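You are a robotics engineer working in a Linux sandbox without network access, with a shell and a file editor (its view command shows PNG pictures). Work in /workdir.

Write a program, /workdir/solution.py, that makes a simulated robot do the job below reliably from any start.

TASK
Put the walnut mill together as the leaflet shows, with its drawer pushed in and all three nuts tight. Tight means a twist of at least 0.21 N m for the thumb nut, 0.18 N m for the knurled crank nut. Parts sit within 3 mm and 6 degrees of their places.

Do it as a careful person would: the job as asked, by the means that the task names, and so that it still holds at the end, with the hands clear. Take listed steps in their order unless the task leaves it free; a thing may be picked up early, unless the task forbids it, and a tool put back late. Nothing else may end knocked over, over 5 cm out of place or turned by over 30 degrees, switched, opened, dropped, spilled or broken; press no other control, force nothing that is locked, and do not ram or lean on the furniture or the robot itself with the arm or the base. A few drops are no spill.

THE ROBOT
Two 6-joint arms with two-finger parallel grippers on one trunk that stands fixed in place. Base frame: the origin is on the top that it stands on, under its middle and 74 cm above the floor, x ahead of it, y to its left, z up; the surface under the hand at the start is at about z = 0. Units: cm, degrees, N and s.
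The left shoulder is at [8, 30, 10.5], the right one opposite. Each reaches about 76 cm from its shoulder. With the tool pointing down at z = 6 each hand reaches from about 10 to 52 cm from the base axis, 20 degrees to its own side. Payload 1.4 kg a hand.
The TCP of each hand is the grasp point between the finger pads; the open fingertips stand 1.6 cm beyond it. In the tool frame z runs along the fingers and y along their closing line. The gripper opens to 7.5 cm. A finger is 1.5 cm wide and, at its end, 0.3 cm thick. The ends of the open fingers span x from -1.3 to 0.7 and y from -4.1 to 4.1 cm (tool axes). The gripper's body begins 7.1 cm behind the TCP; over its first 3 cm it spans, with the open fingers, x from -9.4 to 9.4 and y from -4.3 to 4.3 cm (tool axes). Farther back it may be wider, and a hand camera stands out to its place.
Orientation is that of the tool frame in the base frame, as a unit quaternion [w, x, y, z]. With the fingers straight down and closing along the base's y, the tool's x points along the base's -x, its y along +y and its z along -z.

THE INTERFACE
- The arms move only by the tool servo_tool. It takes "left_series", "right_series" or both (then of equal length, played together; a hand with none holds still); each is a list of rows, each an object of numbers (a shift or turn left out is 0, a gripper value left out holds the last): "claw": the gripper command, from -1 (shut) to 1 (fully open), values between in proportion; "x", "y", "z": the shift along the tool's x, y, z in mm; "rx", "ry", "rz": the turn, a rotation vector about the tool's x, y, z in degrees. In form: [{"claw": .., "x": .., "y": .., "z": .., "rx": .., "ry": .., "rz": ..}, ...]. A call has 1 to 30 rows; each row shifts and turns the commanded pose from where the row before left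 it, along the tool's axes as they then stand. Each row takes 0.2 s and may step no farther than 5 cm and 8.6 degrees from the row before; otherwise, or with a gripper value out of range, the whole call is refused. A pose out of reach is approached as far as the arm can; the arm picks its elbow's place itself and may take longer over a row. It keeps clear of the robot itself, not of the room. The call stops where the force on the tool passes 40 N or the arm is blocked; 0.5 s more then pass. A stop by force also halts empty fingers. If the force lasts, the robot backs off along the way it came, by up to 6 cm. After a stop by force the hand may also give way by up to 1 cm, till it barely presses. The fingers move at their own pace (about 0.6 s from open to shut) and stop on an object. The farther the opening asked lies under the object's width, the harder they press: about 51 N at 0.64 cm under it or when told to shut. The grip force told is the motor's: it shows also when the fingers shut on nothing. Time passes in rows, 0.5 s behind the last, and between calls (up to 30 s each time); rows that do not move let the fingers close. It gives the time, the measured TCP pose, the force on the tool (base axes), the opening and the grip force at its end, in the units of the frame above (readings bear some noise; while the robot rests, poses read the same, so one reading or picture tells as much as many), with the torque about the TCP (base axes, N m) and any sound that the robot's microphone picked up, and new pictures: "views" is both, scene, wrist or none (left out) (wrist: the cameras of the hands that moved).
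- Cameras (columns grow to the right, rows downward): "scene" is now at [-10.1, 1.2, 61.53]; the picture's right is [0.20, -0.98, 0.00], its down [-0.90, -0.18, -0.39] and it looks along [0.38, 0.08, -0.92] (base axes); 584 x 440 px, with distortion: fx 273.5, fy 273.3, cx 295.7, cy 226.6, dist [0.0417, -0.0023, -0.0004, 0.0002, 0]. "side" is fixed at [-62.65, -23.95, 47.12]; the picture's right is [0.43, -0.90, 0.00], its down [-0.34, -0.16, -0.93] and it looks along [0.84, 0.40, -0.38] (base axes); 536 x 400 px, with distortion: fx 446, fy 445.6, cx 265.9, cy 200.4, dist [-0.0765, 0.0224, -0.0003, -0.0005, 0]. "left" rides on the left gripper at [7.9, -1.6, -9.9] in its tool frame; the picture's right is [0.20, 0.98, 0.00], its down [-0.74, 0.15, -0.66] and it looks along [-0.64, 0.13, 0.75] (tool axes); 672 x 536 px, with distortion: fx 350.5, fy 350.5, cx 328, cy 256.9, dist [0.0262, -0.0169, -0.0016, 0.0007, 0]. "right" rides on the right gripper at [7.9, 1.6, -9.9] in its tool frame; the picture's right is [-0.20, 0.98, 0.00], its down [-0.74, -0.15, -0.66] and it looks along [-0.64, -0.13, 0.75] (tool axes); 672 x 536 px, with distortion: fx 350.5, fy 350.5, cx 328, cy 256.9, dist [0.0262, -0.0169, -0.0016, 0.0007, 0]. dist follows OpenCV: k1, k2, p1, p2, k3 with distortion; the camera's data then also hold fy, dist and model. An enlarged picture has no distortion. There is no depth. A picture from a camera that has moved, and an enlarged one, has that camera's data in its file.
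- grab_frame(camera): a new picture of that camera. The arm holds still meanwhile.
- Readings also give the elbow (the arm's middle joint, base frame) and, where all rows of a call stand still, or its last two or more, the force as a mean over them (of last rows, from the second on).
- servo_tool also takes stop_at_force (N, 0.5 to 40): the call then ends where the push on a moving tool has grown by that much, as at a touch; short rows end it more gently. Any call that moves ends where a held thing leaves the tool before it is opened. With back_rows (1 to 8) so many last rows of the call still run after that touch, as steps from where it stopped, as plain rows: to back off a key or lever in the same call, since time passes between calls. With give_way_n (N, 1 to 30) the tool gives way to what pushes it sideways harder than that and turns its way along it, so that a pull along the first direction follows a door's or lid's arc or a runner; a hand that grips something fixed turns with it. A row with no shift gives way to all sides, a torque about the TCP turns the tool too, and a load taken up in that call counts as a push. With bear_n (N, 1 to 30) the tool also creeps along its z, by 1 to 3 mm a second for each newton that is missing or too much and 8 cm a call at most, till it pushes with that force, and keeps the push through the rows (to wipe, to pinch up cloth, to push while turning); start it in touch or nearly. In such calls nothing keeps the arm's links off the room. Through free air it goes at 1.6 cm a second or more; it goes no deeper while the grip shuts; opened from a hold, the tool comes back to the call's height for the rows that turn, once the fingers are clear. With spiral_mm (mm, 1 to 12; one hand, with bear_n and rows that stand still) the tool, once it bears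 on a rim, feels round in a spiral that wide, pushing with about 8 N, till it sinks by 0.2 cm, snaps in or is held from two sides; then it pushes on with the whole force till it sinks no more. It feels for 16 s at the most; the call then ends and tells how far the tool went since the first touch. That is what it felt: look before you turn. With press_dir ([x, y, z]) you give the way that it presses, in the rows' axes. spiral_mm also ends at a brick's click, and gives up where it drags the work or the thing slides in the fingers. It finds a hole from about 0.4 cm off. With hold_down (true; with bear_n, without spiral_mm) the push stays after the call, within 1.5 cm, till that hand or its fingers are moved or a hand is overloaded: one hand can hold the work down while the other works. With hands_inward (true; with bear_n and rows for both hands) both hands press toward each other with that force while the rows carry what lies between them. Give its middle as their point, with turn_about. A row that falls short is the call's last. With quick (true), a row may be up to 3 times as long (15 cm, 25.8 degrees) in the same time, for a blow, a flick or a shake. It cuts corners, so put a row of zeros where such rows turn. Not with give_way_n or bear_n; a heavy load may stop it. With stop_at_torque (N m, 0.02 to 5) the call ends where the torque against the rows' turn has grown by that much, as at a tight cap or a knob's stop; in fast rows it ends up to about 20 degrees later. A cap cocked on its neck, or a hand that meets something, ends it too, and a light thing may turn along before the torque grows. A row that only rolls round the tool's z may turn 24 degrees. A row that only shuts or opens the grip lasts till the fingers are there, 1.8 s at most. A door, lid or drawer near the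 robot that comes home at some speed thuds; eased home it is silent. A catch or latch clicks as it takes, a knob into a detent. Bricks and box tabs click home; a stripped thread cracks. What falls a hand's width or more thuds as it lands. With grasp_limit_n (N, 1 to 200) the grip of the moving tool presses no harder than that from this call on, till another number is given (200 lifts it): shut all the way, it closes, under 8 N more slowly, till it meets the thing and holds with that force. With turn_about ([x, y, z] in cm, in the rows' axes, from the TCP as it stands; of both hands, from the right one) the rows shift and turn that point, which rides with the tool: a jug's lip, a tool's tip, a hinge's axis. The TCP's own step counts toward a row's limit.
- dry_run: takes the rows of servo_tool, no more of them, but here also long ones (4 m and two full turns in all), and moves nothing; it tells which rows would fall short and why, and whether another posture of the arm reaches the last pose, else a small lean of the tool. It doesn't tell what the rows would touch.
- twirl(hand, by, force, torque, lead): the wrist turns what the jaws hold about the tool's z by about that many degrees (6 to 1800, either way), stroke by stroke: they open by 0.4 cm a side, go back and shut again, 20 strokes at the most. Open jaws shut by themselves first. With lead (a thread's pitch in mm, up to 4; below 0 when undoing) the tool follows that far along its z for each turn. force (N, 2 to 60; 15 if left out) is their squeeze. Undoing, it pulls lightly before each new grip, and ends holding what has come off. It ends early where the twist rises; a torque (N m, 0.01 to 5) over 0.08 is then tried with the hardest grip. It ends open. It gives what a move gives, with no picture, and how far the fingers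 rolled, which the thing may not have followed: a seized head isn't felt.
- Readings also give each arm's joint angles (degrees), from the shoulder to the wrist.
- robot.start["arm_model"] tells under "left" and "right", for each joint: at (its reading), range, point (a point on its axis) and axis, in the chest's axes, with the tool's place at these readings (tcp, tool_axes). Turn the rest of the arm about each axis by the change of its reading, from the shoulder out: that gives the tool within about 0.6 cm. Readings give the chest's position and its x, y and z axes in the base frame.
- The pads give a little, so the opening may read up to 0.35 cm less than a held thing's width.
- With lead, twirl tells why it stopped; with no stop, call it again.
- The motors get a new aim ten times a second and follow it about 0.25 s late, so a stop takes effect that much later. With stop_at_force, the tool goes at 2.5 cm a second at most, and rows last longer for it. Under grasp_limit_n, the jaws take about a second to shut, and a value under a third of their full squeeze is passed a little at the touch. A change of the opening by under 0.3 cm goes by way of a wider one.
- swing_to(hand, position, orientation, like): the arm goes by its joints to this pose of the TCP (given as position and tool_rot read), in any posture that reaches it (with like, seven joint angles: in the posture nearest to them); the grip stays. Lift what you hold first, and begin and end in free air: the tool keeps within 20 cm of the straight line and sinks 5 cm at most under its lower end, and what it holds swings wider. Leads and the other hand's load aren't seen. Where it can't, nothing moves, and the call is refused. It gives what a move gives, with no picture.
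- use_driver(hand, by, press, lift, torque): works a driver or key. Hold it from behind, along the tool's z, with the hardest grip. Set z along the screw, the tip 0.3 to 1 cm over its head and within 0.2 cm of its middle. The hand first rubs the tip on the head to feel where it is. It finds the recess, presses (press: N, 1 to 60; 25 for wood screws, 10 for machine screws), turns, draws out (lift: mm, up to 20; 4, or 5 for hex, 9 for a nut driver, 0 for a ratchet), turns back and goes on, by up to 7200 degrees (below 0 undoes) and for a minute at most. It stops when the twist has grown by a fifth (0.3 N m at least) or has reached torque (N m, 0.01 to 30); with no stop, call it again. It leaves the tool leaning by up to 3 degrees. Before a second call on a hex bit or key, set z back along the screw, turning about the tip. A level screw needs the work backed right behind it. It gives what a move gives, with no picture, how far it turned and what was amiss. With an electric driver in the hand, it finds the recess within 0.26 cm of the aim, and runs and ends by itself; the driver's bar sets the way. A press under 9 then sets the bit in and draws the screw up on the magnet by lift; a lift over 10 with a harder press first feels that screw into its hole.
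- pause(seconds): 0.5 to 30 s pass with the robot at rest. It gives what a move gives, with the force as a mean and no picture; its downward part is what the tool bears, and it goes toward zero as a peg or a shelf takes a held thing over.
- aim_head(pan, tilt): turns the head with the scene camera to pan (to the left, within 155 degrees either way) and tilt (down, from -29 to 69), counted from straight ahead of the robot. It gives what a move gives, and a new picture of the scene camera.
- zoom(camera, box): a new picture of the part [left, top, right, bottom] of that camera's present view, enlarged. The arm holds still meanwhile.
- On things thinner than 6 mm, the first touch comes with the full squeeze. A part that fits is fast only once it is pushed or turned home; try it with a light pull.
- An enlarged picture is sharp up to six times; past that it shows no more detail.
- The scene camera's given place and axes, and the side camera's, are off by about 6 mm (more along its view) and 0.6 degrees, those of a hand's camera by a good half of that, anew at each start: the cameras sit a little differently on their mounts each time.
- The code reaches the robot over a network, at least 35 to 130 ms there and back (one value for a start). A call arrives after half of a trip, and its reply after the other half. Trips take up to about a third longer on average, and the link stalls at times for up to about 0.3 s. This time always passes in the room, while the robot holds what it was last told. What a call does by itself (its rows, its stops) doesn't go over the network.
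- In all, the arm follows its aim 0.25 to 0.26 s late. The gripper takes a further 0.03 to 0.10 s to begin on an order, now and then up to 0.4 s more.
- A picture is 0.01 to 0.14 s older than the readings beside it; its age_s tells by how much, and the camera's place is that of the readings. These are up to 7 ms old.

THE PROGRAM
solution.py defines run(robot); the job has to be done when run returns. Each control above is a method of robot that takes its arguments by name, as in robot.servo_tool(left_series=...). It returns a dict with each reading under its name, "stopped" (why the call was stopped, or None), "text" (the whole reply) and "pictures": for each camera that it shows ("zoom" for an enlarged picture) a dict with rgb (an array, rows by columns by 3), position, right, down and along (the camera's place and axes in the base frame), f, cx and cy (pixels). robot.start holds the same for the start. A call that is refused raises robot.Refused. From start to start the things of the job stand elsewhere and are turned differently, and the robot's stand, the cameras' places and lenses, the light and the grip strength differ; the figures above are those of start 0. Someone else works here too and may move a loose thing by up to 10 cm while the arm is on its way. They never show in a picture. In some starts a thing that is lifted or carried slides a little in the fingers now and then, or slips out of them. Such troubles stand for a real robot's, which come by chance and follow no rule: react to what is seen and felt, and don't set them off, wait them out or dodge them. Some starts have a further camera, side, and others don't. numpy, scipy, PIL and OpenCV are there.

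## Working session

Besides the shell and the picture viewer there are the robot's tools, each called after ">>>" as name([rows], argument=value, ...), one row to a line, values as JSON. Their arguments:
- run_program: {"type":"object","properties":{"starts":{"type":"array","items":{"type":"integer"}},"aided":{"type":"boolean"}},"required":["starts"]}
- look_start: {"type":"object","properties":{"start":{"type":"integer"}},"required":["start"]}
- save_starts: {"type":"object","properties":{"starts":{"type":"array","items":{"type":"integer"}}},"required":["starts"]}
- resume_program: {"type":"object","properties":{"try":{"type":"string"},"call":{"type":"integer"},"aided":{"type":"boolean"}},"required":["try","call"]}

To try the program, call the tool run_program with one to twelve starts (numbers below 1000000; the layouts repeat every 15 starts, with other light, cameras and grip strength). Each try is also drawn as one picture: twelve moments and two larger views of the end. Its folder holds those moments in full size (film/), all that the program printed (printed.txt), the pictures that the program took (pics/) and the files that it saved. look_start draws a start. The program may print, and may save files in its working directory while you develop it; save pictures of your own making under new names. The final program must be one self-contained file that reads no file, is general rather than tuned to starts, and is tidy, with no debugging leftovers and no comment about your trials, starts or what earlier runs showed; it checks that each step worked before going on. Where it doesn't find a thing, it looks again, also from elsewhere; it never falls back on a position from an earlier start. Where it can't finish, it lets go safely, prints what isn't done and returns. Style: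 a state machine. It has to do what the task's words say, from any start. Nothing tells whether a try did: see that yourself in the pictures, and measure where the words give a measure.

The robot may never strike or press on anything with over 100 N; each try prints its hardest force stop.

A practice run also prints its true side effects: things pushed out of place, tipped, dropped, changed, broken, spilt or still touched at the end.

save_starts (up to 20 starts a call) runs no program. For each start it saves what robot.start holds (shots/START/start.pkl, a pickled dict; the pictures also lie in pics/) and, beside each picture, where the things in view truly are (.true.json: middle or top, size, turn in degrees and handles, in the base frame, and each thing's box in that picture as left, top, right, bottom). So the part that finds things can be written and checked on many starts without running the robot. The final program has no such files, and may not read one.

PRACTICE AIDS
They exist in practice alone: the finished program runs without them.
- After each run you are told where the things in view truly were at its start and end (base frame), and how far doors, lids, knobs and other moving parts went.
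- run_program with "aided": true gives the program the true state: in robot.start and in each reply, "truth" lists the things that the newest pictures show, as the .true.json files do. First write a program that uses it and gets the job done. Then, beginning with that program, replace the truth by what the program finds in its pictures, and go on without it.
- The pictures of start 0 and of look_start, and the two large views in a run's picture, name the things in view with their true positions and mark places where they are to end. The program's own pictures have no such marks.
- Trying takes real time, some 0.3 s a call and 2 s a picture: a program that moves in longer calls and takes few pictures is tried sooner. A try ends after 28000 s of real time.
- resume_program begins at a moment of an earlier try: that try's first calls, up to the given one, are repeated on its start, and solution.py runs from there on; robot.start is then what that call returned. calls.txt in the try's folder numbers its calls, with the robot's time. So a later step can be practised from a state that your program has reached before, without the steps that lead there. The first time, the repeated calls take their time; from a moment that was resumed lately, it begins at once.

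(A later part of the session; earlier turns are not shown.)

>>> run_program(starts=[11], aided=true)

```text
start 11: the program ran to its end; ended at 1 s after 1 calls; force stops 0; side effects: none; picture: runs/002_start11/film.png
truly, at the start (base frame, cm): walnut mill base middle [18.8, -11.2, 9.4], turned -86.0 degrees; nut drawer middle [17.6, 11.4, 2.3], turned 85.0 degrees; burr ring middle [43.6, 6.5, 1.0], turned 74.0 degrees; burr spindle middle [19.9, -28.7, 1.2], turned 51.0 degrees; mill hopper middle [34.1, 20.0, 2.7], turned -101.0 degrees; bridge bar middle [44.3, -38.4, 0.5], turned 96.0 degrees; brass bushing middle [32.4, 37.6, 1.1], turned -22.0 degrees; mill crank middle [30.2, -33.0, 2.2], turned -80.0 degrees; thumb nut middle [40.5, -3.3, 0.7], turned -21.0 degrees; thumb nut middle [42.6, -14.0, 0.7], turned -55.0 degrees; knurled crank nut middle [36.6, -15.9, 0.7], turned 4.0 degrees; spindle block middle [40.5, -23.0, 1.5], turned -90.0 degrees; cinnamon tin middle [57.0, 40.0, 6.4], turned -79.0 degrees; bag of walnuts middle [57.0, -53.0, 9.5], turned -102.0 degrees; leaflet middle [61.8, -5.3, 13.3], turned -87.0 degrees
truly, at the end (base frame, cm): walnut mill base middle [18.8, -11.2, 9.4], turned -86.0 degrees; nut drawer middle [17.6, 11.4, 2.3], turned 85.0 degrees; burr ring middle [43.6, 6.5, 1.0], turned 74.0 degrees; burr spindle middle [19.9, -28.7, 1.2], turned 51.0 degrees; mill hopper middle [34.1, 20.0, 2.7], turned -101.0 degrees; bridge bar middle [44.3, -38.4, 0.5], turned 96.0 degrees; brass bushing middle [32.4, 37.6, 1.1], turned -22.0 degrees; mill crank middle [30.2, -33.0, 2.2], turned -80.0 degrees; thumb nut middle [40.5, -3.3, 0.7], turned -21.0 degrees; thumb nut middle [42.6, -14.0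, 0.7], turned -55.0 degrees; knurled crank nut middle [36.6, -15.9, 0.7], turned 4.0 degrees; spindle block middle [40.5, -23.0, 1.5], turned -90.0 degrees; cinnamon tin middle [57.0, 40.0, 6.4], turned -79.0 degrees; bag of walnuts middle [57.0, -53.0, 9.5], turned -102.0 degrees; leaflet middle [61.8, -5.3, 13.3], turned -87.0 degrees
{'name': 'leaflet', 'centre': [61.8, -5.3, 13.3], 'size': [42.0, 19.3, 26.5], 'yaw': -87.0, 'tilt': 0, 'foot_top_z': [0.0, 26.5]}
[{'name': 'walnut mill base', 'centre': [18.8, -11.2, 9.4], 'size': [15.0, 18.0, 18.8], 'yaw': -86.0, 'tilt': 0, 'foot_top_z': [0.0, 18.8]}, {'name': 'nut drawer', 'centre': [17.6, 11.4, 2.3], 'size': [10.4, 13.3, 4.5], 'yaw': 85.0, 'tilt': 0, 'foot_top_z': [0.0, 4.5]}, {'name': 'burr ring', 'centre': [43.6, 6.5, 1.0], 'size': [5.2, 6.6, 2.0], 'yaw': 74.0, 'tilt': 0, 'foot_top_z': [0.0, 2.0]}, {'name': 'burr spindle', 'centre': [19.9, -28.7, 1.2], 'size': [3.3, 3.3, 14.9], 'yaw': 51.0, 'tilt': 96, 'foot_top_z': [-1.6, 4.0]}, {'name': 'mill hopper', 'centre': [34.1, 20.0, 2.7], 'size': [8.6, 8.6, 5.4], 'yaw': -101.0, 'tilt': 0, 'foot_top_z': [0.0, 5.4]}, {'name': 'bridge bar', 'centre': [44.3, -38.4, 0.5], 'size': [13.6, 3.0, 1.0], 'yaw': 96.0, 'tilt': 0, 'foot_top_z': [0.0, 1.0]}, {'name': 'brass bushing', 'centre': [32.4, 37.6, 1.1], 'size': [2.6, 2.6, 2.1], 'yaw': -22.0, 'tilt': 0, 'foot_top_z': [0.0, 2.1]}, {'name': 'mill crank', 'centre': [30.2, -33.0, 2.2], 'size': [10.8, 2.6, 4.4], 'yaw': -80.0, 'tilt': 0, 'foot_top_z': [0.0, 4.4]}, {'name': 'thumb nut', 'centre': [40.5, -3.3, 0.7], 'size': [3.0, 3.0, 1.4], 'yaw': -21.0, 'tilt': 0, 'foot_top_z': [0.0, 1.4]}, {'name': 'thumb nut', 'centre': [42.6, -14.0, 0.7], 'size': [3.0, 3.0, 1.4], 'yaw': -55.0, 'tilt': 0, 'foot_top_z': [0.0, 1.4]}, {'name': 'knurled crank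 nut', 'centre': [36.6, -15.9, 0.7], 'size': [2.6, 2.6, 1.4], 'yaw': 4.0, 'tilt': 0, 'foot_top_z': [0.0, 1.4]}, {'name': 'spindle block', 'centre': [40.5, -23.0, 1.5], 'size': [7.0, 7.0, 3.0], 'yaw': -90.0, 'tilt': 0, 'foot_top_z': [0.0, 3.0]}, {'name': 'cinnamon tin', 'centre': [57.0, 40.0, 6.4], 'size': [8.6, 8.6, 12.8], 'yaw': -79.0, 'tilt': 0, 'foot_top_z': [0.0, 12.8]}, {'name': 'bag of walnuts', 'centre': [57.0, -53.0, 9.5], 'size': [13.5, 5.2, 19.0], 'yaw': -102.0, 'tilt': 0, 'foot_top_z': [0.0, 19.0]}, {'name': 'leaflet', 'centre': [61.8, -5.3, 13.3], 'size': [42.0, 19.3, 26.5], 'yaw': -87.0, 'tilt': 0, 'foot_top_z': [0.0, 26.5]}]
None
```

```bash
cd /workdir && ls -R runs; cat > solution.py <<'E'
import numpy as np, cv2, os
from PIL import Image
def proj(p,X):
    d=np.asarray(X,float)-p['position']
    c=np.array([d@p['right'],d@p['down'],d@p['along']])
    x,y=c[0]/c[2],c[1]/c[2]
    r2=x*x+y*y
    k=p['dist']
    s=1+k[0]*r2+k[1]*r2*r2
    return p['f']*x*s+p['cx'],p['fy']*y*s+p['cy'],c[2]
def run(robot):
    print(os.getcwd())
    r=robot.aim_head(pan=-4,tilt=35)
    p=r['pictures']['scene']
    T=r['truth']
    t=[t for t in T if t['name']=='leaflet'][0]
    u,v,z=proj(p,t['centre'])
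    w=22*p['f']/z; h=16*p['f']/z
    q=robot.zoom(camera='scene',box=[int(u-w),int(v-h),int(u+w),int(v+h)])
    print({k:(v.shape if k=='rgb' else v) for k,v in q['pictures']['zoom'].items()})
    for i in range(2):
        for j in range(2):
            robot.zoom(camera='scene',box=[int(u-w+j*w-4),int(v-h+i*h*0.7),int(u+j*w+4),int(v+0.3*h+i*h*0.7)])
    r=robot.aim_head(pan=-4,tilt=55)
    p=r['pictures']['scene']
    for t in T[:12]:
        u,v,z=proj(p,t['centre'])
        w=max(t['size'])*0.9*p['f']/z
        w=max(w,20)
        try:
            q=robot.zoom(camera='scene',box=[int(u-w),int(v-w*.75),int(u+w),int(v+w*.75)])
            print(t['name'],{k:(v.shape if k=='rgb' else v) for k,v in q['pictures']['zoom'].items()})
        except robot.Refused as e: print(e)
E
```

```text
runs:
002_start11

runs/002_start11:
calls.txt
film
film.png
pics
printed.txt
solution.py

runs/002_start11/film:
00_0s.png
01_0s.png
02_0s.png
03_1s.png
04_1s.png
05_1s.png
06_1s.png
07_1s.png
08_1s.png
09_1s.png
10_1s.png
11_1s.png

runs/002_start11/pics:
000_left.json
000_left.png
000_right.json
000_right.png
000_scene.json
000_scene.png
000_side.json
000_side.png
001_scene.json
001_scene.png
```

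>>> run_program(starts=[11], aided=true)

```text
start 11: the program ran to its end; ended at 5 s after 19 calls; force stops 0; side effects: none; picture: runs/003_start11/film.png
truly, at the start (base frame, cm): walnut mill base middle [18.8, -11.2, 9.4], turned -86.0 degrees; nut drawer middle [17.6, 11.4, 2.3], turned 85.0 degrees; burr ring middle [43.6, 6.5, 1.0], turned 74.0 degrees; burr spindle middle [19.9, -28.7, 1.2], turned 51.0 degrees; mill hopper middle [34.1, 20.0, 2.7], turned -101.0 degrees; bridge bar middle [44.3, -38.4, 0.5], turned 96.0 degrees; brass bushing middle [32.4, 37.6, 1.1], turned -22.0 degrees; mill crank middle [30.2, -33.0, 2.2], turned -80.0 degrees; thumb nut middle [40.5, -3.3, 0.7], turned -21.0 degrees; thumb nut middle [42.6, -14.0, 0.7], turned -55.0 degrees; knurled crank nut middle [36.6, -15.9, 0.7], turned 4.0 degrees; spindle block middle [40.5, -23.0, 1.5], turned -90.0 degrees; cinnamon tin middle [57.0, 40.0, 6.4], turned -79.0 degrees; bag of walnuts middle [57.0, -53.0, 9.5], turned -102.0 degrees; leaflet middle [61.8, -5.3, 13.3], turned -87.0 degrees
truly, at the end (base frame, cm): walnut mill base middle [18.8, -11.2, 9.4], turned -86.0 degrees; nut drawer middle [17.6, 11.4, 2.3], turned 85.0 degrees; burr ring middle [43.6, 6.5, 1.0], turned 74.0 degrees; burr spindle middle [19.9, -28.7, 1.2], turned 51.0 degrees; mill hopper middle [34.1, 20.0, 2.7], turned -101.0 degrees; bridge bar middle [44.3, -38.4, 0.5], turned 96.0 degrees; brass bushing middle [32.4, 37.6, 1.1], turned -22.0 degrees; mill crank middle [30.2, -33.0, 2.2], turned -80.0 degrees; thumb nut middle [40.5, -3.3, 0.7], turned -21.0 degrees; thumb nut middle [42.6, -14.0, 0.7], turned -55.0 degrees; knurled crank nut middle [36.6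, -15.9, 0.7], turned 4.0 degrees; spindle block middle [40.5, -23.0, 1.5], turned -90.0 degrees; cinnamon tin middle [57.0, 40.0, 6.4], turned -79.0 degrees; bag of walnuts middle [57.0, -53.0, 9.5], turned -102.0 degrees; leaflet middle [61.8, -5.3, 13.3], turned -87.0 degrees
-0.0403, -0.8196]), 'f': 3920.0, 'cx': 813.0, 'cy': 551.5, 'age_s': 0.026, 'rgb': (443, 584, 3)}
burr spindle {'position': array([-8.48, -0.53, 62.97]), 'right': array([-0.0703, -0.9975,  0.    ]), 'down': array([-0.8176,  0.0576, -0.5729]), 'along': array([ 0.5714, -0.0403, -0.8197]), 'f': 1489.1, 'cx': -275.5, 'cy': -7.7, 'age_s': 0.045, 'rgb': (443, 584, 3)}
mill hopper {'position': array([-8.48, -0.53, 62.97]), 'right': array([-0.0703, -0.9975,  0.    ]), 'down': array([-0.8176,  0.0576, -0.5729]), 'along': array([ 0.5714, -0.0403, -0.8197]), 'f': 2766.4, 'cx': 1187.1, 'cy': 191.5, 'age_s': 0.022, 'rgb': (443, 584, 3)}
bridge bar {'position': array([-8.48, -0.53, 62.97]), 'right': array([-0.0703, -0.9975,  0.    ]), 'down': array([-0.8176,  0.0576, -0.5729]), 'along': array([ 0.5714, -0.0403, -0.8197]), 'f': 1985.5, 'cx': -520.5, 'cy': 454.0, 'age_s': 0.052, 'rgb': (443, 584, 3)}
brass bushing {'position': array([-8.48, -0.53, 62.97]), 'right': array([-0.0703, -0.9975,  0.    ]), 'down': array([-0.8176,  0.0576, -0.5729]), 'along': array([ 0.5714, -0.0403, -0.8197]), 'f': 3992.5, 'cx': 2551.5, 'cy': -6.1, 'age_s': 0.028, 'rgb': (443, 584, 3)}
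mill crank {'position': array([-8.48, -0.53, 62.97]), 'right': array([-0.0703, -0.9975,  0.    ]), 'down': array([-0.8176,  0.0576, -0.5729]), 'along': array([ 0.5714, -0.0403, -0.8197]), 'f': 2204.8, 'cx': -595.0, 'cy': 185.0, 'age_s': 0.048, 'rgb': (443, 584, 3)}
thumb nut {'position': array([-8.48, -0.53, 62.97]), 'right': array([-0.0703, -0.9975,  0.    ]), 'down': array([-0.8176,  0.0576, -0.5729]), 'along': array([ 0.5714, -0.0403, -0.8197]), 'f': 3920.0, 'cx': 331.3, 'cy': 449.3, 'age_s': 0.034, 'rgb': (443, 584, 3)}
thumb nut {'position': array([-8.48, -0.53, 62.97]), 'right': array([-0.0703, -0.9975,  0.    ]), 'down': array([-0.8176,  0.0576, -0.5729]), 'along': array([ 0.5714, -0.0403, -0.8197]), 'f': 3920.0, 'cx': -179.9, 'cy': 566.2, 'age_s': 0.044, 'rgb': (443, 584, 3)}
knurled crank nut {'position': array([-8.48, -0.53, 62.97]), 'right': array([-0.0703, -0.9975,  0.    ]), 'down': array([-0.8176,  0.0576, -0.5729]), 'along': array([ 0.5714, -0.0403, -0.8197]), 'f': 3927.9, 'cx': -312.2, 'cy': 332.6, 'age_s': 0.03, 'rgb': (443, 584, 3)}
spindle block {'position': array([-8.48, -0.53, 62.97]), 'right': array([-0.0703, -0.9975,  0.    ]), 'down': array([-0.8176,  0.0576, -0.5729]), 'along': array([ 0.5714, -0.0403, -0.8197]), 'f': 3662.1, 'cx': -576.4, 'cy': 515.5, 'age_s': 0.05, 'rgb': (443, 584, 3)}
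```

```bash
cd /workdir && ls runs/003_start11/pics; head -c 1500 runs/003_start11/printed.txt; cat runs/003_start11/calls.txt; cat > mont.py <<'E'
import sys,cv2,numpy as np
def mont(files,out,cols=2,w=None):
    ims=[cv2.imread(f) if isinstance(f,str) else f for f in files]
    if w: ims=[cv2.resize(i,(w,int(i.shape[0]*w/i.shape[1])),interpolation=cv2.INTER_AREA if w<i.shape[1] else cv2.INTER_CUBIC) for i in ims]
    H=max(i.shape[0] for i in ims);W=max(i.shape[1] for i in ims)
    rows=(len(ims)+cols-1)//cols
    M=np.zeros((rows*H,cols*W,3),np.uint8)
    for k,i in enumerate(ims):
        i=i.copy()
        if isinstance(files[k],str): cv2.putText(i,files[k].split('/')[-1][:-4],(3,14),0,0.5,(0,255,255),1)
        M[k//cols*H:k//cols*H+i.shape[0],k%cols*W:k%cols*W+i.shape[1]]=i
    cv2.imwrite(out,M)
if __name__=='__main__':
    mont(sys.argv[4:],sys.argv[1],int(sys.argv[2]),int(sys.argv[3]) or None)
E
python3 mont.py /tmp/a.png 2 800 runs/003_start11/pics/00[3-6]_*.png;  python3 mont.py /tmp/b.png 3 0 runs/003_start11/pics/00[89]_*.png runs/003_start11/pics/01[0-3]_*.png; python3 mont.py /tmp/c.png 3 0 runs/003_start11/pics/01[4-9]_*.png
```

```text
000_left.json
000_left.png
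000_right.json
000_right.png
000_scene.json
000_scene.png
000_side.json
000_side.png
001_scene.json
001_scene.png
002_zoom.json
002_zoom.png
003_zoom.json
003_zoom.png
004_zoom.json
004_zoom.png
005_zoom.json
005_zoom.png
006_zoom.json
006_zoom.png
007_scene.json
007_scene.png
008_zoom.json
008_zoom.png
009_zoom.json
009_zoom.png
010_zoom.json
010_zoom.png
011_zoom.json
011_zoom.png
012_zoom.json
012_zoom.png
013_zoom.json
013_zoom.png
014_zoom.json
014_zoom.png
015_zoom.json
015_zoom.png
016_zoom.json
016_zoom.png
017_zoom.json
017_zoom.png
018_zoom.json
018_zoom.png
019_zoom.json
019_zoom.png
/workdir/runs/003_start11
{'position': array([-6.74, -0.65, 65.94]), 'right': array([-0.0703, -0.9975,  0.    ]), 'down': array([-0.5729,  0.0404, -0.8186]), 'along': array([ 0.8166, -0.0575, -0.5744]), 'f': 1146.0, 'cx': 297.0, 'cy': 174.8, 'age_s': 0.047, 'rgb': (443, 584, 3)}
walnut mill base {'position': array([-8.48, -0.53, 62.97]), 'right': array([-0.0703, -0.9975,  0.    ]), 'down': array([-0.8176,  0.0576, -0.5729]), 'along': array([ 0.5715, -0.0403, -0.8196]), 'f': 1043.5, 'cx': 142.5, 'cy': 88.2, 'age_s': 0.053, 'rgb': (443, 584, 3)}
nut drawer {'position': array([-8.48, -0.53, 62.97]), 'right': array([-0.0703, -0.9975,  0.    ]), 'down': array([-0.8176,  0.0576, -0.5729]), 'along': array([ 0.5715, -0.0403, -0.8196]), 'f': 1575.0, 'cx': 628.7, 'cy': -123.3, 'age_s': 0.039, 'rgb': (443, 584, 3)}
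burr ring {'position': array([-8.48, -0.53, 62.97]), 'right': array([-0.0703, -0.9975,  0.    ]), 'down': array([-0.8176,  0.0576, -0.5729]), 'along': array([ 0.5714, -0.0403, -0.8196]), 'f': 3920.0, 'cx': 813.0, 'cy': 551.5, 'age_s': 0.026, 'rgb': (443, 584, 3)}
burr spindle {'position': array([-8.48, -0.53, 62.97]), 'right': array([-0.0703, -0.9975,  0.    ]), 'down': array([-0.8176,  0.0576, -0.5729]), 'along': array([ 0.5714, -0.0403, -0.8197]), 'f': 1489.1, 'cx': -275.5, 'cy': -7.7, 'age_s': 0.045, 'rgb': (443, 584, 3)}
mill hopper {'position': array([-8.48, -0.53, 62.97]), 'right': array([-0.0703, -0.9975,  0.    ]), 'down': array([-0.8176,  0.0576, -0.5729]), 'along': 1 1.4 s aim_head
2 1.5 s zoom
3 1.6 s zoom
4 1.7 s zoom
5 1.8 s zoom
6 1.9 s zoom
7 3.3 s aim_head
8 3.4 s zoom
9 3.5 s zoom
10 3.6 s zoom
11 3.8 s zoom
12 3.9 s zoom
13 4.0 s zoom
14 4.1 s zoom
15 4.2 s zoom
16 4.4 s zoom
17 4.5 s zoom
18 4.6 s zoom
19 4.7 s zoom
```

View /tmp/a.png

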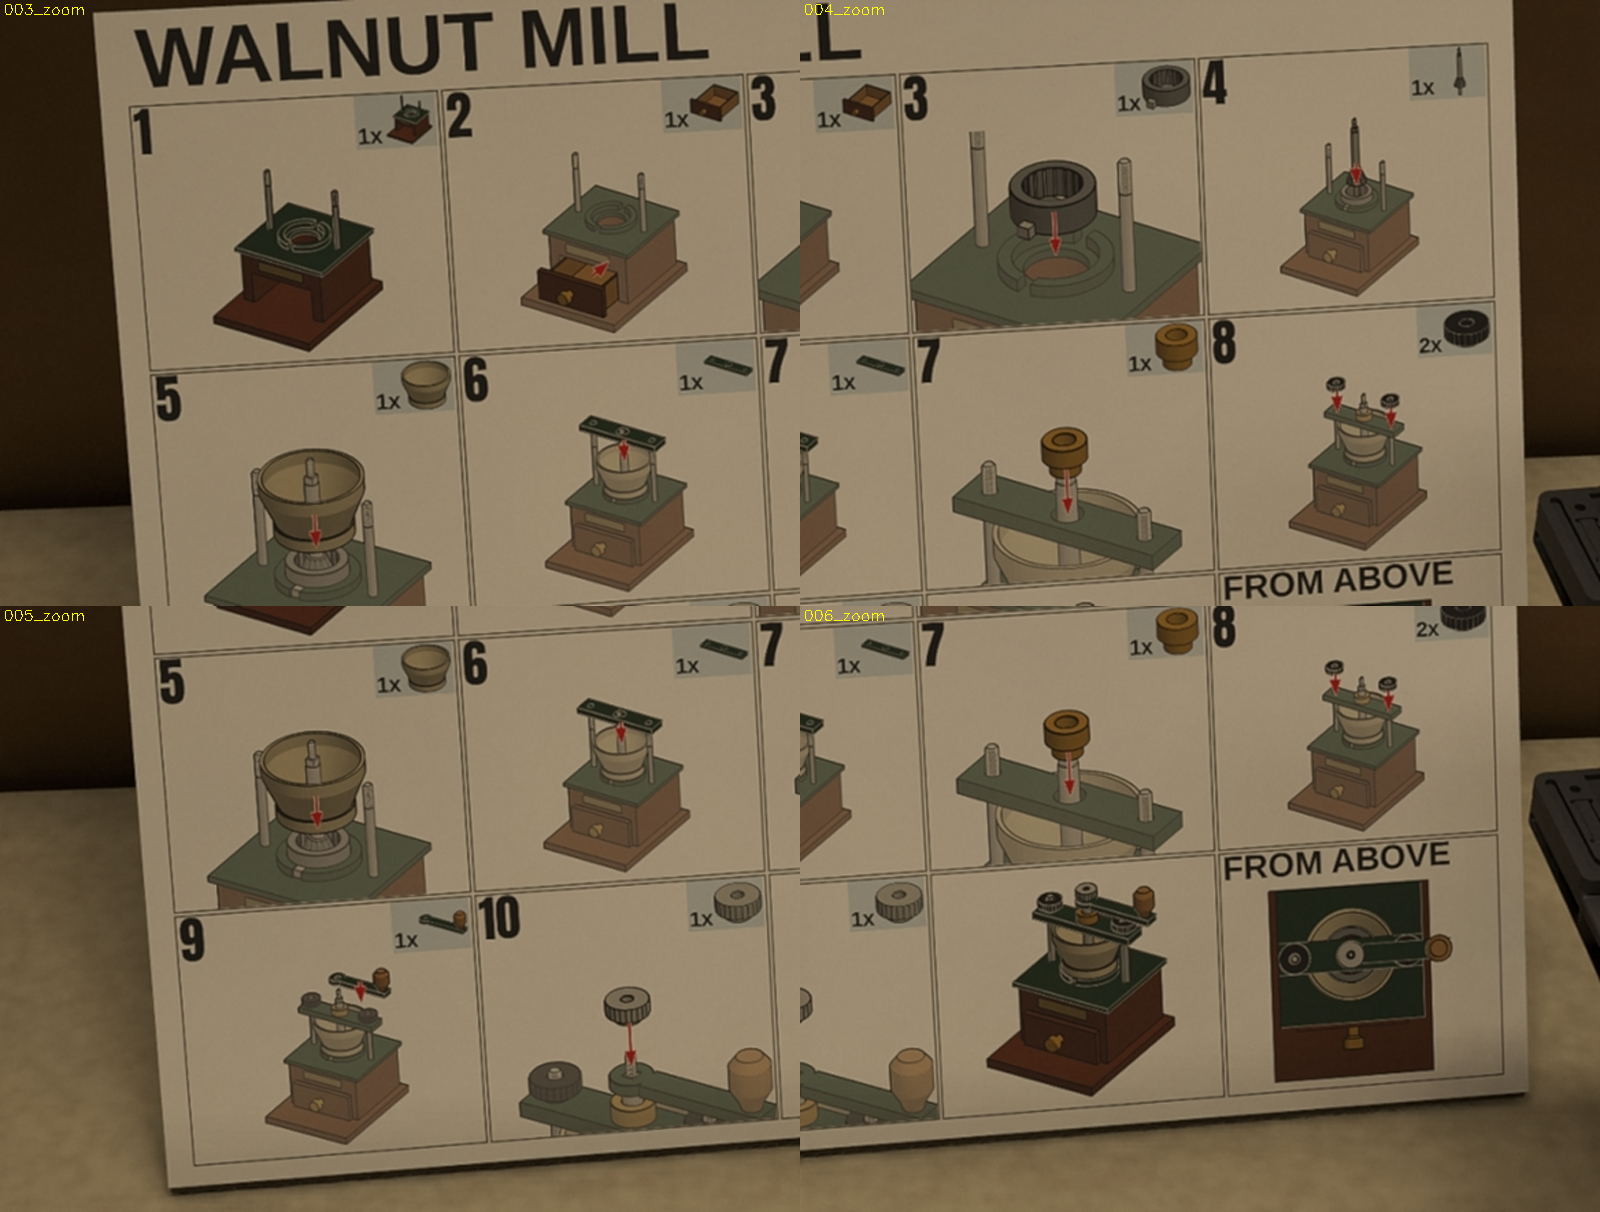

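View /tmp/b.png

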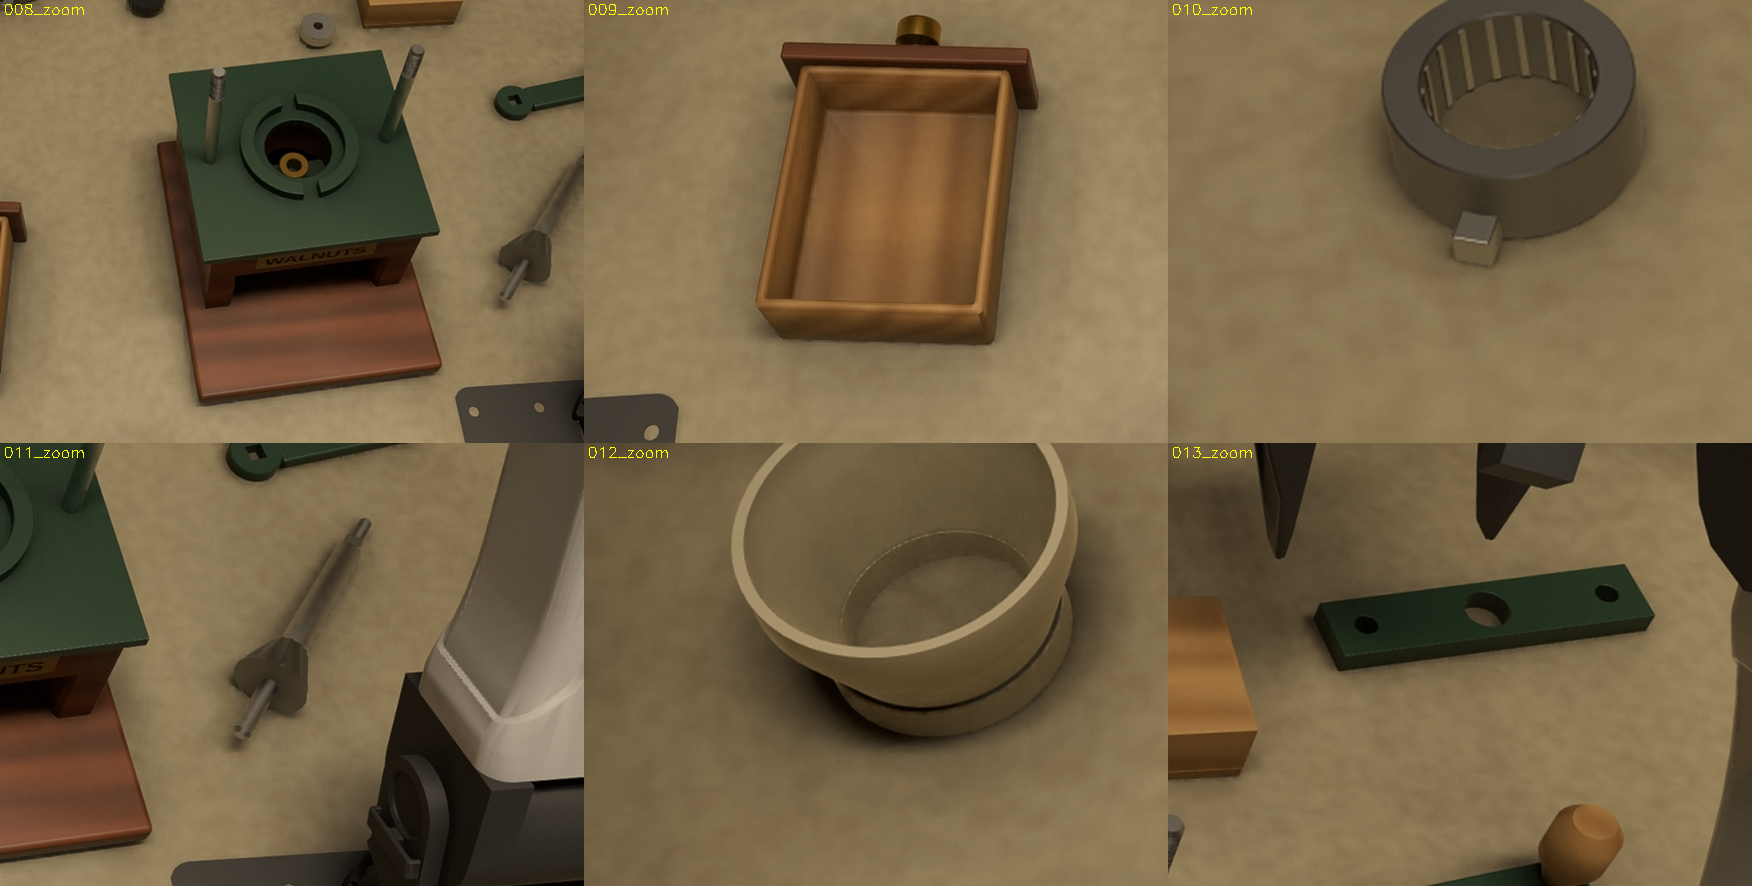

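View /tmp/c.png

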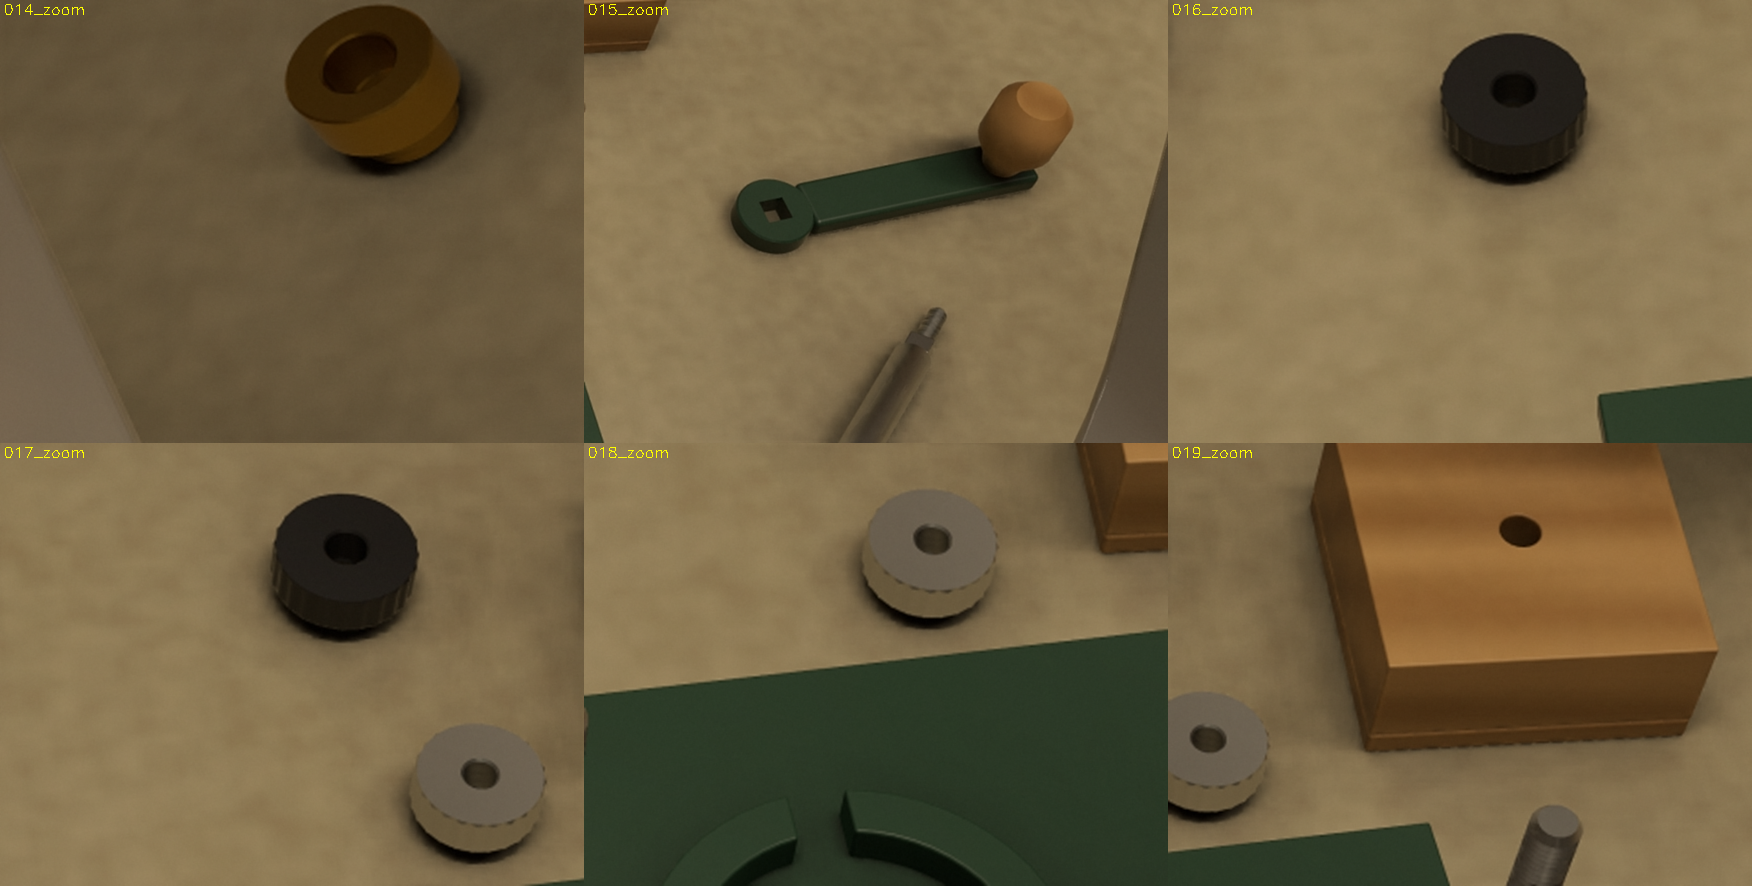

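>>> look_start(start=11)

```text
clock: 0.0
left_position: [39.23, 29.66, 11.43]
left_tool_rot: [-0.02, -0.001, 1.0, -0.003]
left_ft_force: [-0.2, 0.7, -0.9]
left_torque: [0.0, 0.02, -0.02]
left_gripper_width: 7.49
left_finger_force: 0.1
left_joint angles: [0.4, 25.6, 0.0, 76.1, 80.7, 89.7, 0.4]
left_elbow: [19.41, 29.89, 34.3]
right_position: [39.81, -29.72, 11.91]
right_tool_rot: [-0.017, 0.002, 1.0, 0.002]
right_ft_force: [1.5, 0.1, 0.4]
right_torque: [-0.03, -0.01, 0.03]
right_gripper_width: 7.49
right_finger_force: 0.1
right_joint angles: [0.3, 26.6, 0.0, 73.4, 81.9, 89.8, 0.5]
right_elbow: [19.79, -29.89, 34.1]
chest position: [0.01, 0.0, 10.49]
chest axes: [[1.0, 0.0, 0.0], [0.0, 1.0, 0.0], [0.0, 0.0, 1.0]]
head pan, tilt: [-1.1, 57.7]
pictures: runs/004_start11/pics/000_scene.png, runs/004_start11/pics/000_right.png, runs/004_start11/pics/000_left.png, runs/004_start11/pics/000_side.png
```

View /workdir/runs/003_start11/film.png

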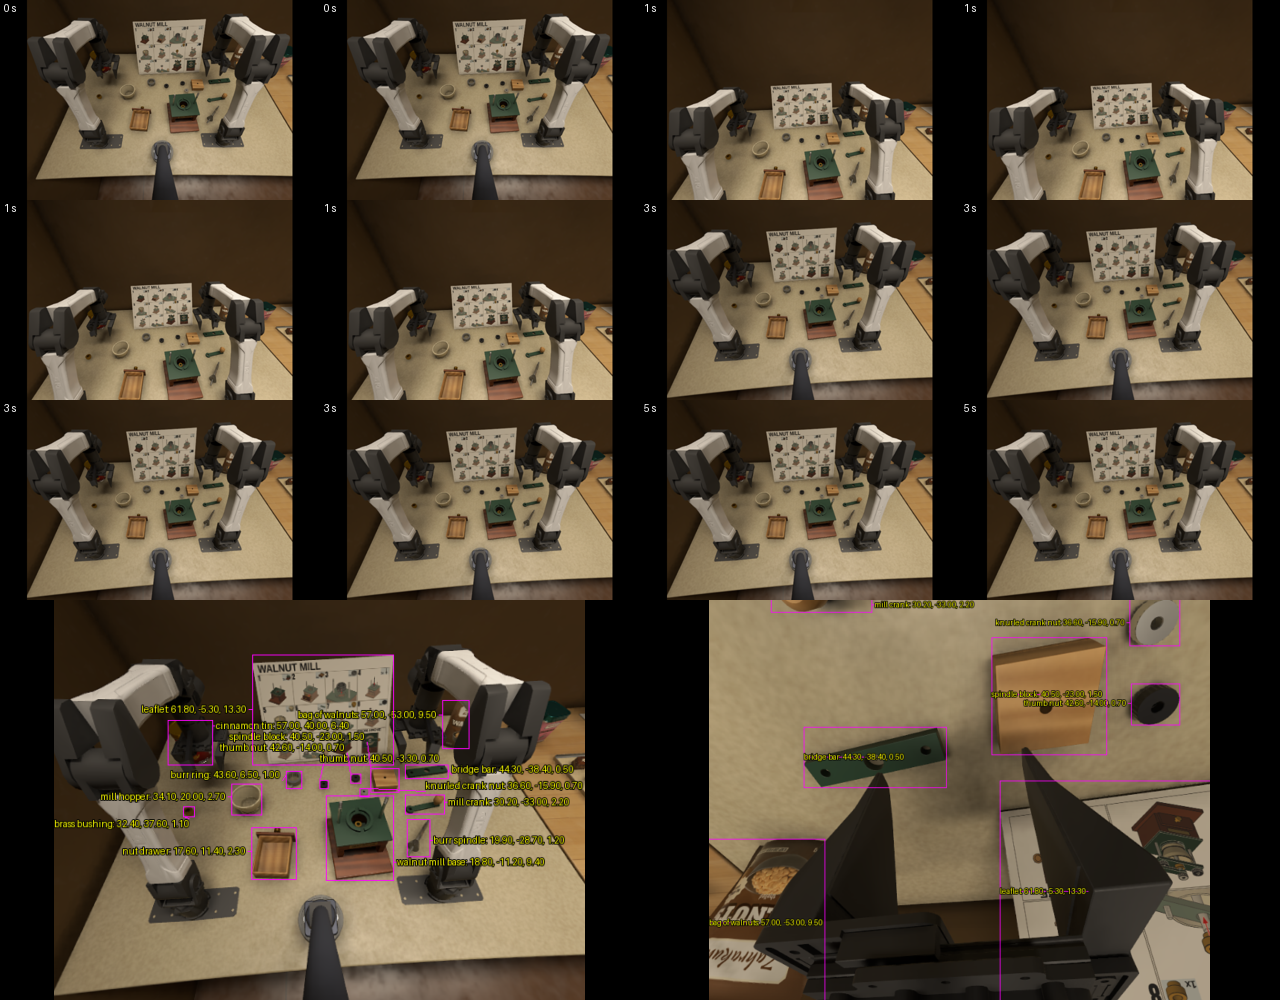

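```bash
cd /workdir && cat > /tmp/k.py <<'E'
import pickle,numpy as np
from scipy.spatial.transform import Rotation as R
np.set_printoptions(precision=3,suppress=True,linewidth=150)
for s in (0,1,5,14):
  d=pickle.load(open(f'shots/{s}/start.pkl','rb'))
  for side in ('left','right'):
    m=d['arm_model'][side]
    P=np.array(m['point']);A=np.array(m['axis']);t=np.array(m['tcp']);ax=np.array(m['tool_axes'])
    q0=np.array([0,0,0,90,90,90,0.])
    for j in range(7):
        if j==2: continue
        r=R.from_rotvec(A[j]/np.linalg.norm(A[j])*np.radians(q0[j]-m['at'][j]))
        p=P[j].copy()
        P[j+1:]=r.apply(P[j+1:]-p)+p if j<6 else P[j+1:]
        A[j+1:]=r.apply(A[j+1:]) if j<6 else A[j+1:]
        t=r.apply(t-p)+p; ax=r.apply(ax)
    print(s,side,d['chest position'],m['at'],P[[0,1,3,4,5,6]].ravel(),t,ax.ravel(),A[[0,1,3,4,5,6]].round(2).ravel() if s==0 else '')
E
python3 /tmp/k.py
```

```text
0 left [-0.02, 0.02, 10.5] [0.41, 25.69, 0.0, 73.55, 81.94, 89.64, 0.48] [ 6.    30.    -4.09   8.    29.994 -0.     7.997 29.997 26.398 32.501 29.997 32.4   36.445 30.004 25.    32.497 29.997 21.468] [28.096 30.003  8.374] [-1.  0. -0.  0.  1.  0.  0. -0. -1.] [ 0.  0. -1.  0.  1.  0.  0.  1.  0.  0.  1. -0.  1. -0. -0. -0.  0.  1.]
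0 right [-0.02, 0.02, 10.5] [0.46, 5.15, 0.0, 99.43, 76.49, 89.81, 0.69] [  6.    -30.     -4.09    8.    -29.996   0.      8.    -29.995  26.407  32.499 -29.997  32.407  36.448 -29.998  25.009  32.503 -29.998  21.475] [ 28.107 -29.997   8.381] [-1. -0. -0.  0.  1.  0.  0.  0. -1.] [ 0.  0.  1.  0.  1.  0.  0.  1.  0.  0.  1.  0. -1.  0. -0.  0.  0. -1.]
1 left [-0.0, 0.01, 10.49] [0.41, 25.81, 0.0, 73.17, 81.96, 89.61, 0.44] [ 6.    30.    -4.09   8.    29.994 -0.     8.004 29.996 26.406 32.499 29.996 32.403 36.451 30.003 25.007 32.498 29.999 21.471] [28.103 29.998  8.377] [-1. -0.  0. -0.  1.  0. -0.  0. -1.] 
1 right [-0.0, 0.01, 10.49] [0.53, -20.91, 0.0, 110.84, 61.59, 89.92, 0.54] [  6.    -30.     -4.09    8.    -29.999   0.      8.001 -30.002  26.398  32.5   -29.998  32.408  36.45  -30.003  25.009  32.497 -30.001  21.477] [ 28.099 -30.003   8.378] [-1.  0. -0.  0.  1. -0.  0. -0. -1.] 
5 left [0.01, -0.0, 10.5] [0.42, 25.68, 0.0, 73.69, 81.46, 89.52, 0.35] [ 6.    30.    -4.09   8.    29.995  0.     7.997 29.998 26.407 32.499 30.003 32.396 36.447 30.001 25.002 32.498 30.001 21.465] [28.098 30.004  8.369] [-1. -0.  0. -0.  1. -0. -0. -0. -1.] 
5 right [0.01, -0.0, 10.5] [0.44, 4.58, 0.0, 99.43, 76.43, 89.65, 0.42] [  6.    -30.     -4.09    8.    -29.995   0.      8.002 -30.002  26.404  32.499 -29.995  32.403  36.446 -29.995  25.004  32.503 -29.996  21.473] [ 28.104 -30.004   8.369] [-1.  0.  0.  0.  1. -0. -0. -0. -1.] 
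14 left [-0.0, -0.01, 10.5] [-58.94, 1.3, 0.0, 103.19, 75.34, 90.46, -59.29] [ 6.    30.    -4.09   7.996 30.     0.     7.994 29.997 26.407 32.501 29.994 32.41  36.452 30.005 25.008 32.506 30.    21.479] [28.107 29.994  8.375] [-1.  0. -0.  0.  1. -0.  0.  0. -1.] 
14 right [-0.0, -0.01, 10.5] [0.42, 25.48, 0.0, 76.95, 79.69, 89.57, 0.34] [  6.    -30.     -4.09    8.    -29.995   0.      8.    -29.999  26.408  32.494 -29.994  32.401  36.451 -30.001  25.003  32.499 -29.997  21.474] [ 28.101 -29.996   8.372] [-1. -0. -0. -0.  1.  0.  0. -0. -1.] 
```

```bash
mkdir -p /workdir/src /workdir/exp && cd /workdir && cat > src/s10_geom.py <<'E'
import math
import time

import cv2
import numpy as np
from scipy import ndimage
from scipy.spatial.transform import Rotation

# ----------------------------------------------------------------------------
# Geometry. Lengths are in cm, angles in degrees, poses are 4 x 4 matrices.
# ----------------------------------------------------------------------------

UP = np.array([0.0, 0.0, 1.0])
SIDES = ("left", "right")


def vec(*values):
    return np.array(values, float)


def norm(v):
    return float(np.linalg.norm(v))


def unit(v):
    return np.asarray(v, float) / max(norm(v), 1e-12)


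def wrap(angle, period=360.0):
    return (angle + period / 2) % period - period / 2


def turn(rotvec):
    """The rotation matrix of a rotation vector."""
    return cv2.Rodrigues(np.radians(np.asarray(rotvec, float)))[0]


def rotvec_of(rot):
    return Rotation.from_matrix(rot[:3, :3]).as_rotvec(degrees=True)


def pose(rot=None, at=(0, 0, 0)):
    out = np.eye(4)
    if rot is not None:
        out[:3, :3] = rot[:3, :3]
    out[:3, 3] = at
    return out


def shift(x=0.0, y=0.0, z=0.0):
    return pose(None, (x, y, z))


def rot_x(angle):
    return pose(turn((angle, 0, 0)))


def rot_y(angle):
    return pose(turn((0, angle, 0)))


def rot_z(angle):
    return pose(turn((0, 0, angle)))


def flat_pose(x, y, yaw=0.0, z=0.0):
    return pose(turn((0, 0, yaw)), (x, y, z))


def inverse(t):
    return pose(t[:3, :3].T, -t[:3, :3].T @ t[:3, 3])


def apply(t, points):
    return np.asarray(points, float) @ t[:3, :3].T + t[:3, 3]


def yaw_of(t):
    return math.degrees(math.atan2(t[1, 0] - t[0, 1], t[0, 0] + t[1, 1]))


def bearing(v):
    return math.degrees(math.atan2(v[1], v[0]))


def heading(angle):
    return vec(math.cos(math.radians(angle)), math.sin(math.radians(angle)), 0)


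def angle_between(a, b):
    return math.degrees(math.atan2(norm(np.cross(a, b)), float(np.dot(a, b))))


def tilt_of(t):
    return angle_between(t[:3, 2], UP)


def gap(a, b):
    """How far two poses lie apart: distance and angle."""
    return norm(a[:3, 3] - b[:3, 3]), norm(rotvec_of(a[:3, :3].T @ b[:3, :3]))


def blend(a, b, share):
    rot = a[:3, :3] @ turn(share * rotvec_of(a[:3, :3].T @ b[:3, :3]))
    return pose(rot, a[:3, 3] + share * (b[:3, 3] - a[:3, 3]))


def aligning(a, b):
    """The least rotation that takes the direction a to b."""
    return turn(unit(np.cross(a, b)) * angle_between(a, b))


def turned_about(rot, point):
    return pose(rot, point - rot[:3, :3] @ point)


DOWN = pose(np.diag([-1.0, 1.0, -1.0]))


def tool_pose(at, azimuth, lean=0.0):
    """The tool at a point, its fingers leaning from straight down toward an azimuth."""
    return pose(rot_z(azimuth) @ rot_y(-lean) @ DOWN, at)


# ----------------------------------------------------------------------------
# Kinematics. Joints: swivel, shoulder, elbow, pitch, yaw, roll, counted alike for both arms.
# ----------------------------------------------------------------------------

ROOT = {"left": vec(6, 30, 10.5), "right": vec(6, -30, 10.5)}
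SHOULDER_OUT, UPPER_ARM, FOREARM, FOREARM_RISE = 2.0, 26.4, 24.5, 6.0
WRIST, HAND, HAND_OFFSET = 7.4, 16.63, 4.4
JOINT_LOW = {"left": vec(-173, -88, 2, -88, -88, -118), "right": vec(-148, -88, 2, -88, -88, -118)}
JOINT_HIGH = {"left": vec(148, 118, 175, 88, 88, 118), "right": vec(173, 118, 175, 88, 88, 118)}


def joints_from_reading(side, reading):
    mirror = 1.0 if side == "right" else -1.0
    a = reading
    return vec(mirror * a[0], a[1], a[3], a[4], mirror * (a[5] - 90), mirror * a[6])


def links(side, q):
    """The frames of swivel, upper arm, forearm, wrist, hand root, hand and tool."""
    swivel = pose(turn((0, 0, q[0])), ROOT[side])
    upper = swivel @ pose(turn((0, q[1], 0)), (SHOULDER_OUT, 0, 0))
    fore = upper @ pose(turn((0, q[2] - 90, 0)), (0, 0, UPPER_ARM))
    wrist = fore @ pose(turn((0, q[3] - 90, 0)), (FOREARM, 0, FOREARM_RISE))
    root = wrist @ pose(turn((-q[4], 0, 0)), (0, 0, -WRIST))
    hand = root @ pose(turn((0, 0, -q[5])))
    tool = hand @ pose(DOWN, (-HAND_OFFSET, 0, -HAND))
    return swivel, upper, fore, wrist, root, hand, tool


def forward(side, q):
    return links(side, q)[-1]


def solve(side, tools):
    """The joint angles for one or many tool poses; NaN where the arm is too short."""
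    tools = np.asarray(tools, float)
    x, z = tools[..., :3, 0], tools[..., :3, 2]
    w = tools[..., :3, 3] - HAND_OFFSET * x - HAND * z - ROOT[side]
    swivel = np.arctan2(w[..., 1], w[..., 0])
    c, s = np.cos(swivel), np.sin(swivel)
    z_out, z_side = z[..., 0] * c + z[..., 1] * s, z[..., 1] * c - z[..., 0] * s
    x_out, x_side = x[..., 0] * c + x[..., 1] * s, x[..., 1] * c - x[..., 0] * s
    lean = np.arctan2(z_out, -z[..., 2])
    yaw = -np.arcsin(np.clip(z_side, -1, 1))
    x_ahead = x_out * np.cos(lean) + x[..., 2] * np.sin(lean)
    x_up = x[..., 2] * np.cos(lean) - x_out * np.sin(lean)
    roll = np.arctan2(x_side * np.cos(yaw) - x_up * np.sin(yaw), -x_ahead)
    out = np.hypot(w[..., 0], w[..., 1]) - WRIST * np.sin(lean) - SHOULDER_OUT
    up = w[..., 2] + WRIST * np.cos(lean)
    fore = math.hypot(FOREARM, FOREARM_RISE)
    with np.errstate(invalid="ignore"):
        bend = np.arccos((out ** 2 + up ** 2 - UPPER_ARM ** 2 - fore ** 2) / (2 * UPPER_ARM * fore))
    shoulder = np.arctan2(out, up) - np.arctan2(fore * np.sin(bend), UPPER_ARM + fore * np.cos(bend))
    elbow = bend + math.atan2(FOREARM_RISE, FOREARM)
    pitch = math.pi - lean - shoulder - elbow
    return np.degrees(np.stack([swivel, shoulder, elbow, pitch, yaw, roll], -1))


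def joint_room(side, q):
    """How many degrees the joints keep from their ends (negative: out of reach)."""
    room = np.minimum(q - JOINT_LOW[side], JOINT_HIGH[side] - q).min(-1)
    return np.where(np.isnan(room), -99.0, room)


def read_tool(reply, side):
    w, x, y, z = reply[side + "_tool_rot"]
    return pose(Rotation.from_quat([x, y, z, w]).as_matrix(), reply[side + "_position"])


def row_between(a, b):
    """The servo row that takes the commanded pose a to b."""
    step = inverse(a) @ b
    return dict(zip(("x", "y", "z", "rx", "ry", "rz"), map(float, (*step[:3, 3] * 10, *rotvec_of(step)))))
E
cat > exp/logw.py <<'E'

import pickle
class Log:
    def __init__(s,robot):
        s.r=robot; s.start=robot.start; s.Refused=robot.Refused; s.L=[('start',{},s.slim(robot.start),time.time())]; s.last=robot.start
    def slim(s,r):
        return {k:v for k,v in r.items() if k!='pictures'}
    def __getattr__(s,n):
        f=getattr(s.r,n)
        def g(**k):
            r=f(**k); s.L.append((n,k,s.slim(r),time.time()))
            if 'left_position' in r: s.last=r
            return r
        return g
    def save(s): pickle.dump(s.L,open('log.pkl','wb'))
def run(robot):
    np.set_printoptions(precision=2,suppress=True,linewidth=170)
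    L=Log(robot)
    try: main(L)
    finally: L.save()
E
cat > exp/e1.py <<'E'
def main(R):
    s='left'
    r=R.start
    q=joints_from_reading(s,r[s+'_joint angles'])
    print(forward(s,q),read_tool(r,s),solve(s,forward(s,q)),q)
    def go(rows,tag,**k):
        r=R.servo_tool(left_series=rows,**k)
        print(tag,r['clock'],r['left_position'],r['left_joint angles'],r['left_ft_force'],r['stopped'])
        return r
    for i in range(3): r=go([{}],'zero')
    print(r['text'])
    for ax in 'xyz':
        for sg in (-1,1):
            for i in range(8): go([{ax:2*sg}],ax+str(sg))
    for sg in (-1,1):
        for i in range(6): go([{'rz':1*sg}],'rz'+str(sg))
    for i in range(3):
        go([{'x':20}]*5,'X'); go([{'x':-20}]*5,'-X')
    r=R.pause(seconds=5);print(r['left_position'])
    r=R.pause(seconds=5);print(r['left_position'])
    print(R.dry_run(left_series=[{'z':-10}]*15))
    print(R.L[-1][3]-R.L[0][3],len(R.L))
E
python3 -c "
exec(open('src/s10_geom.py').read())
for i in range(5):
    q=np.random.uniform([-90,0,30,-60,-60,-100],[90,60,100,60,60,100]); print(abs(solve('left',forward('left',q))-q).max())
"
cat src/s10_geom.py exp/logw.py exp/e1.py > solution.py
```

```text
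4.973799150320701e-14
1.2079226507921703e-13
1.2789769243681803e-13
3.552713678800501e-14
2.1316282072803006e-14
```

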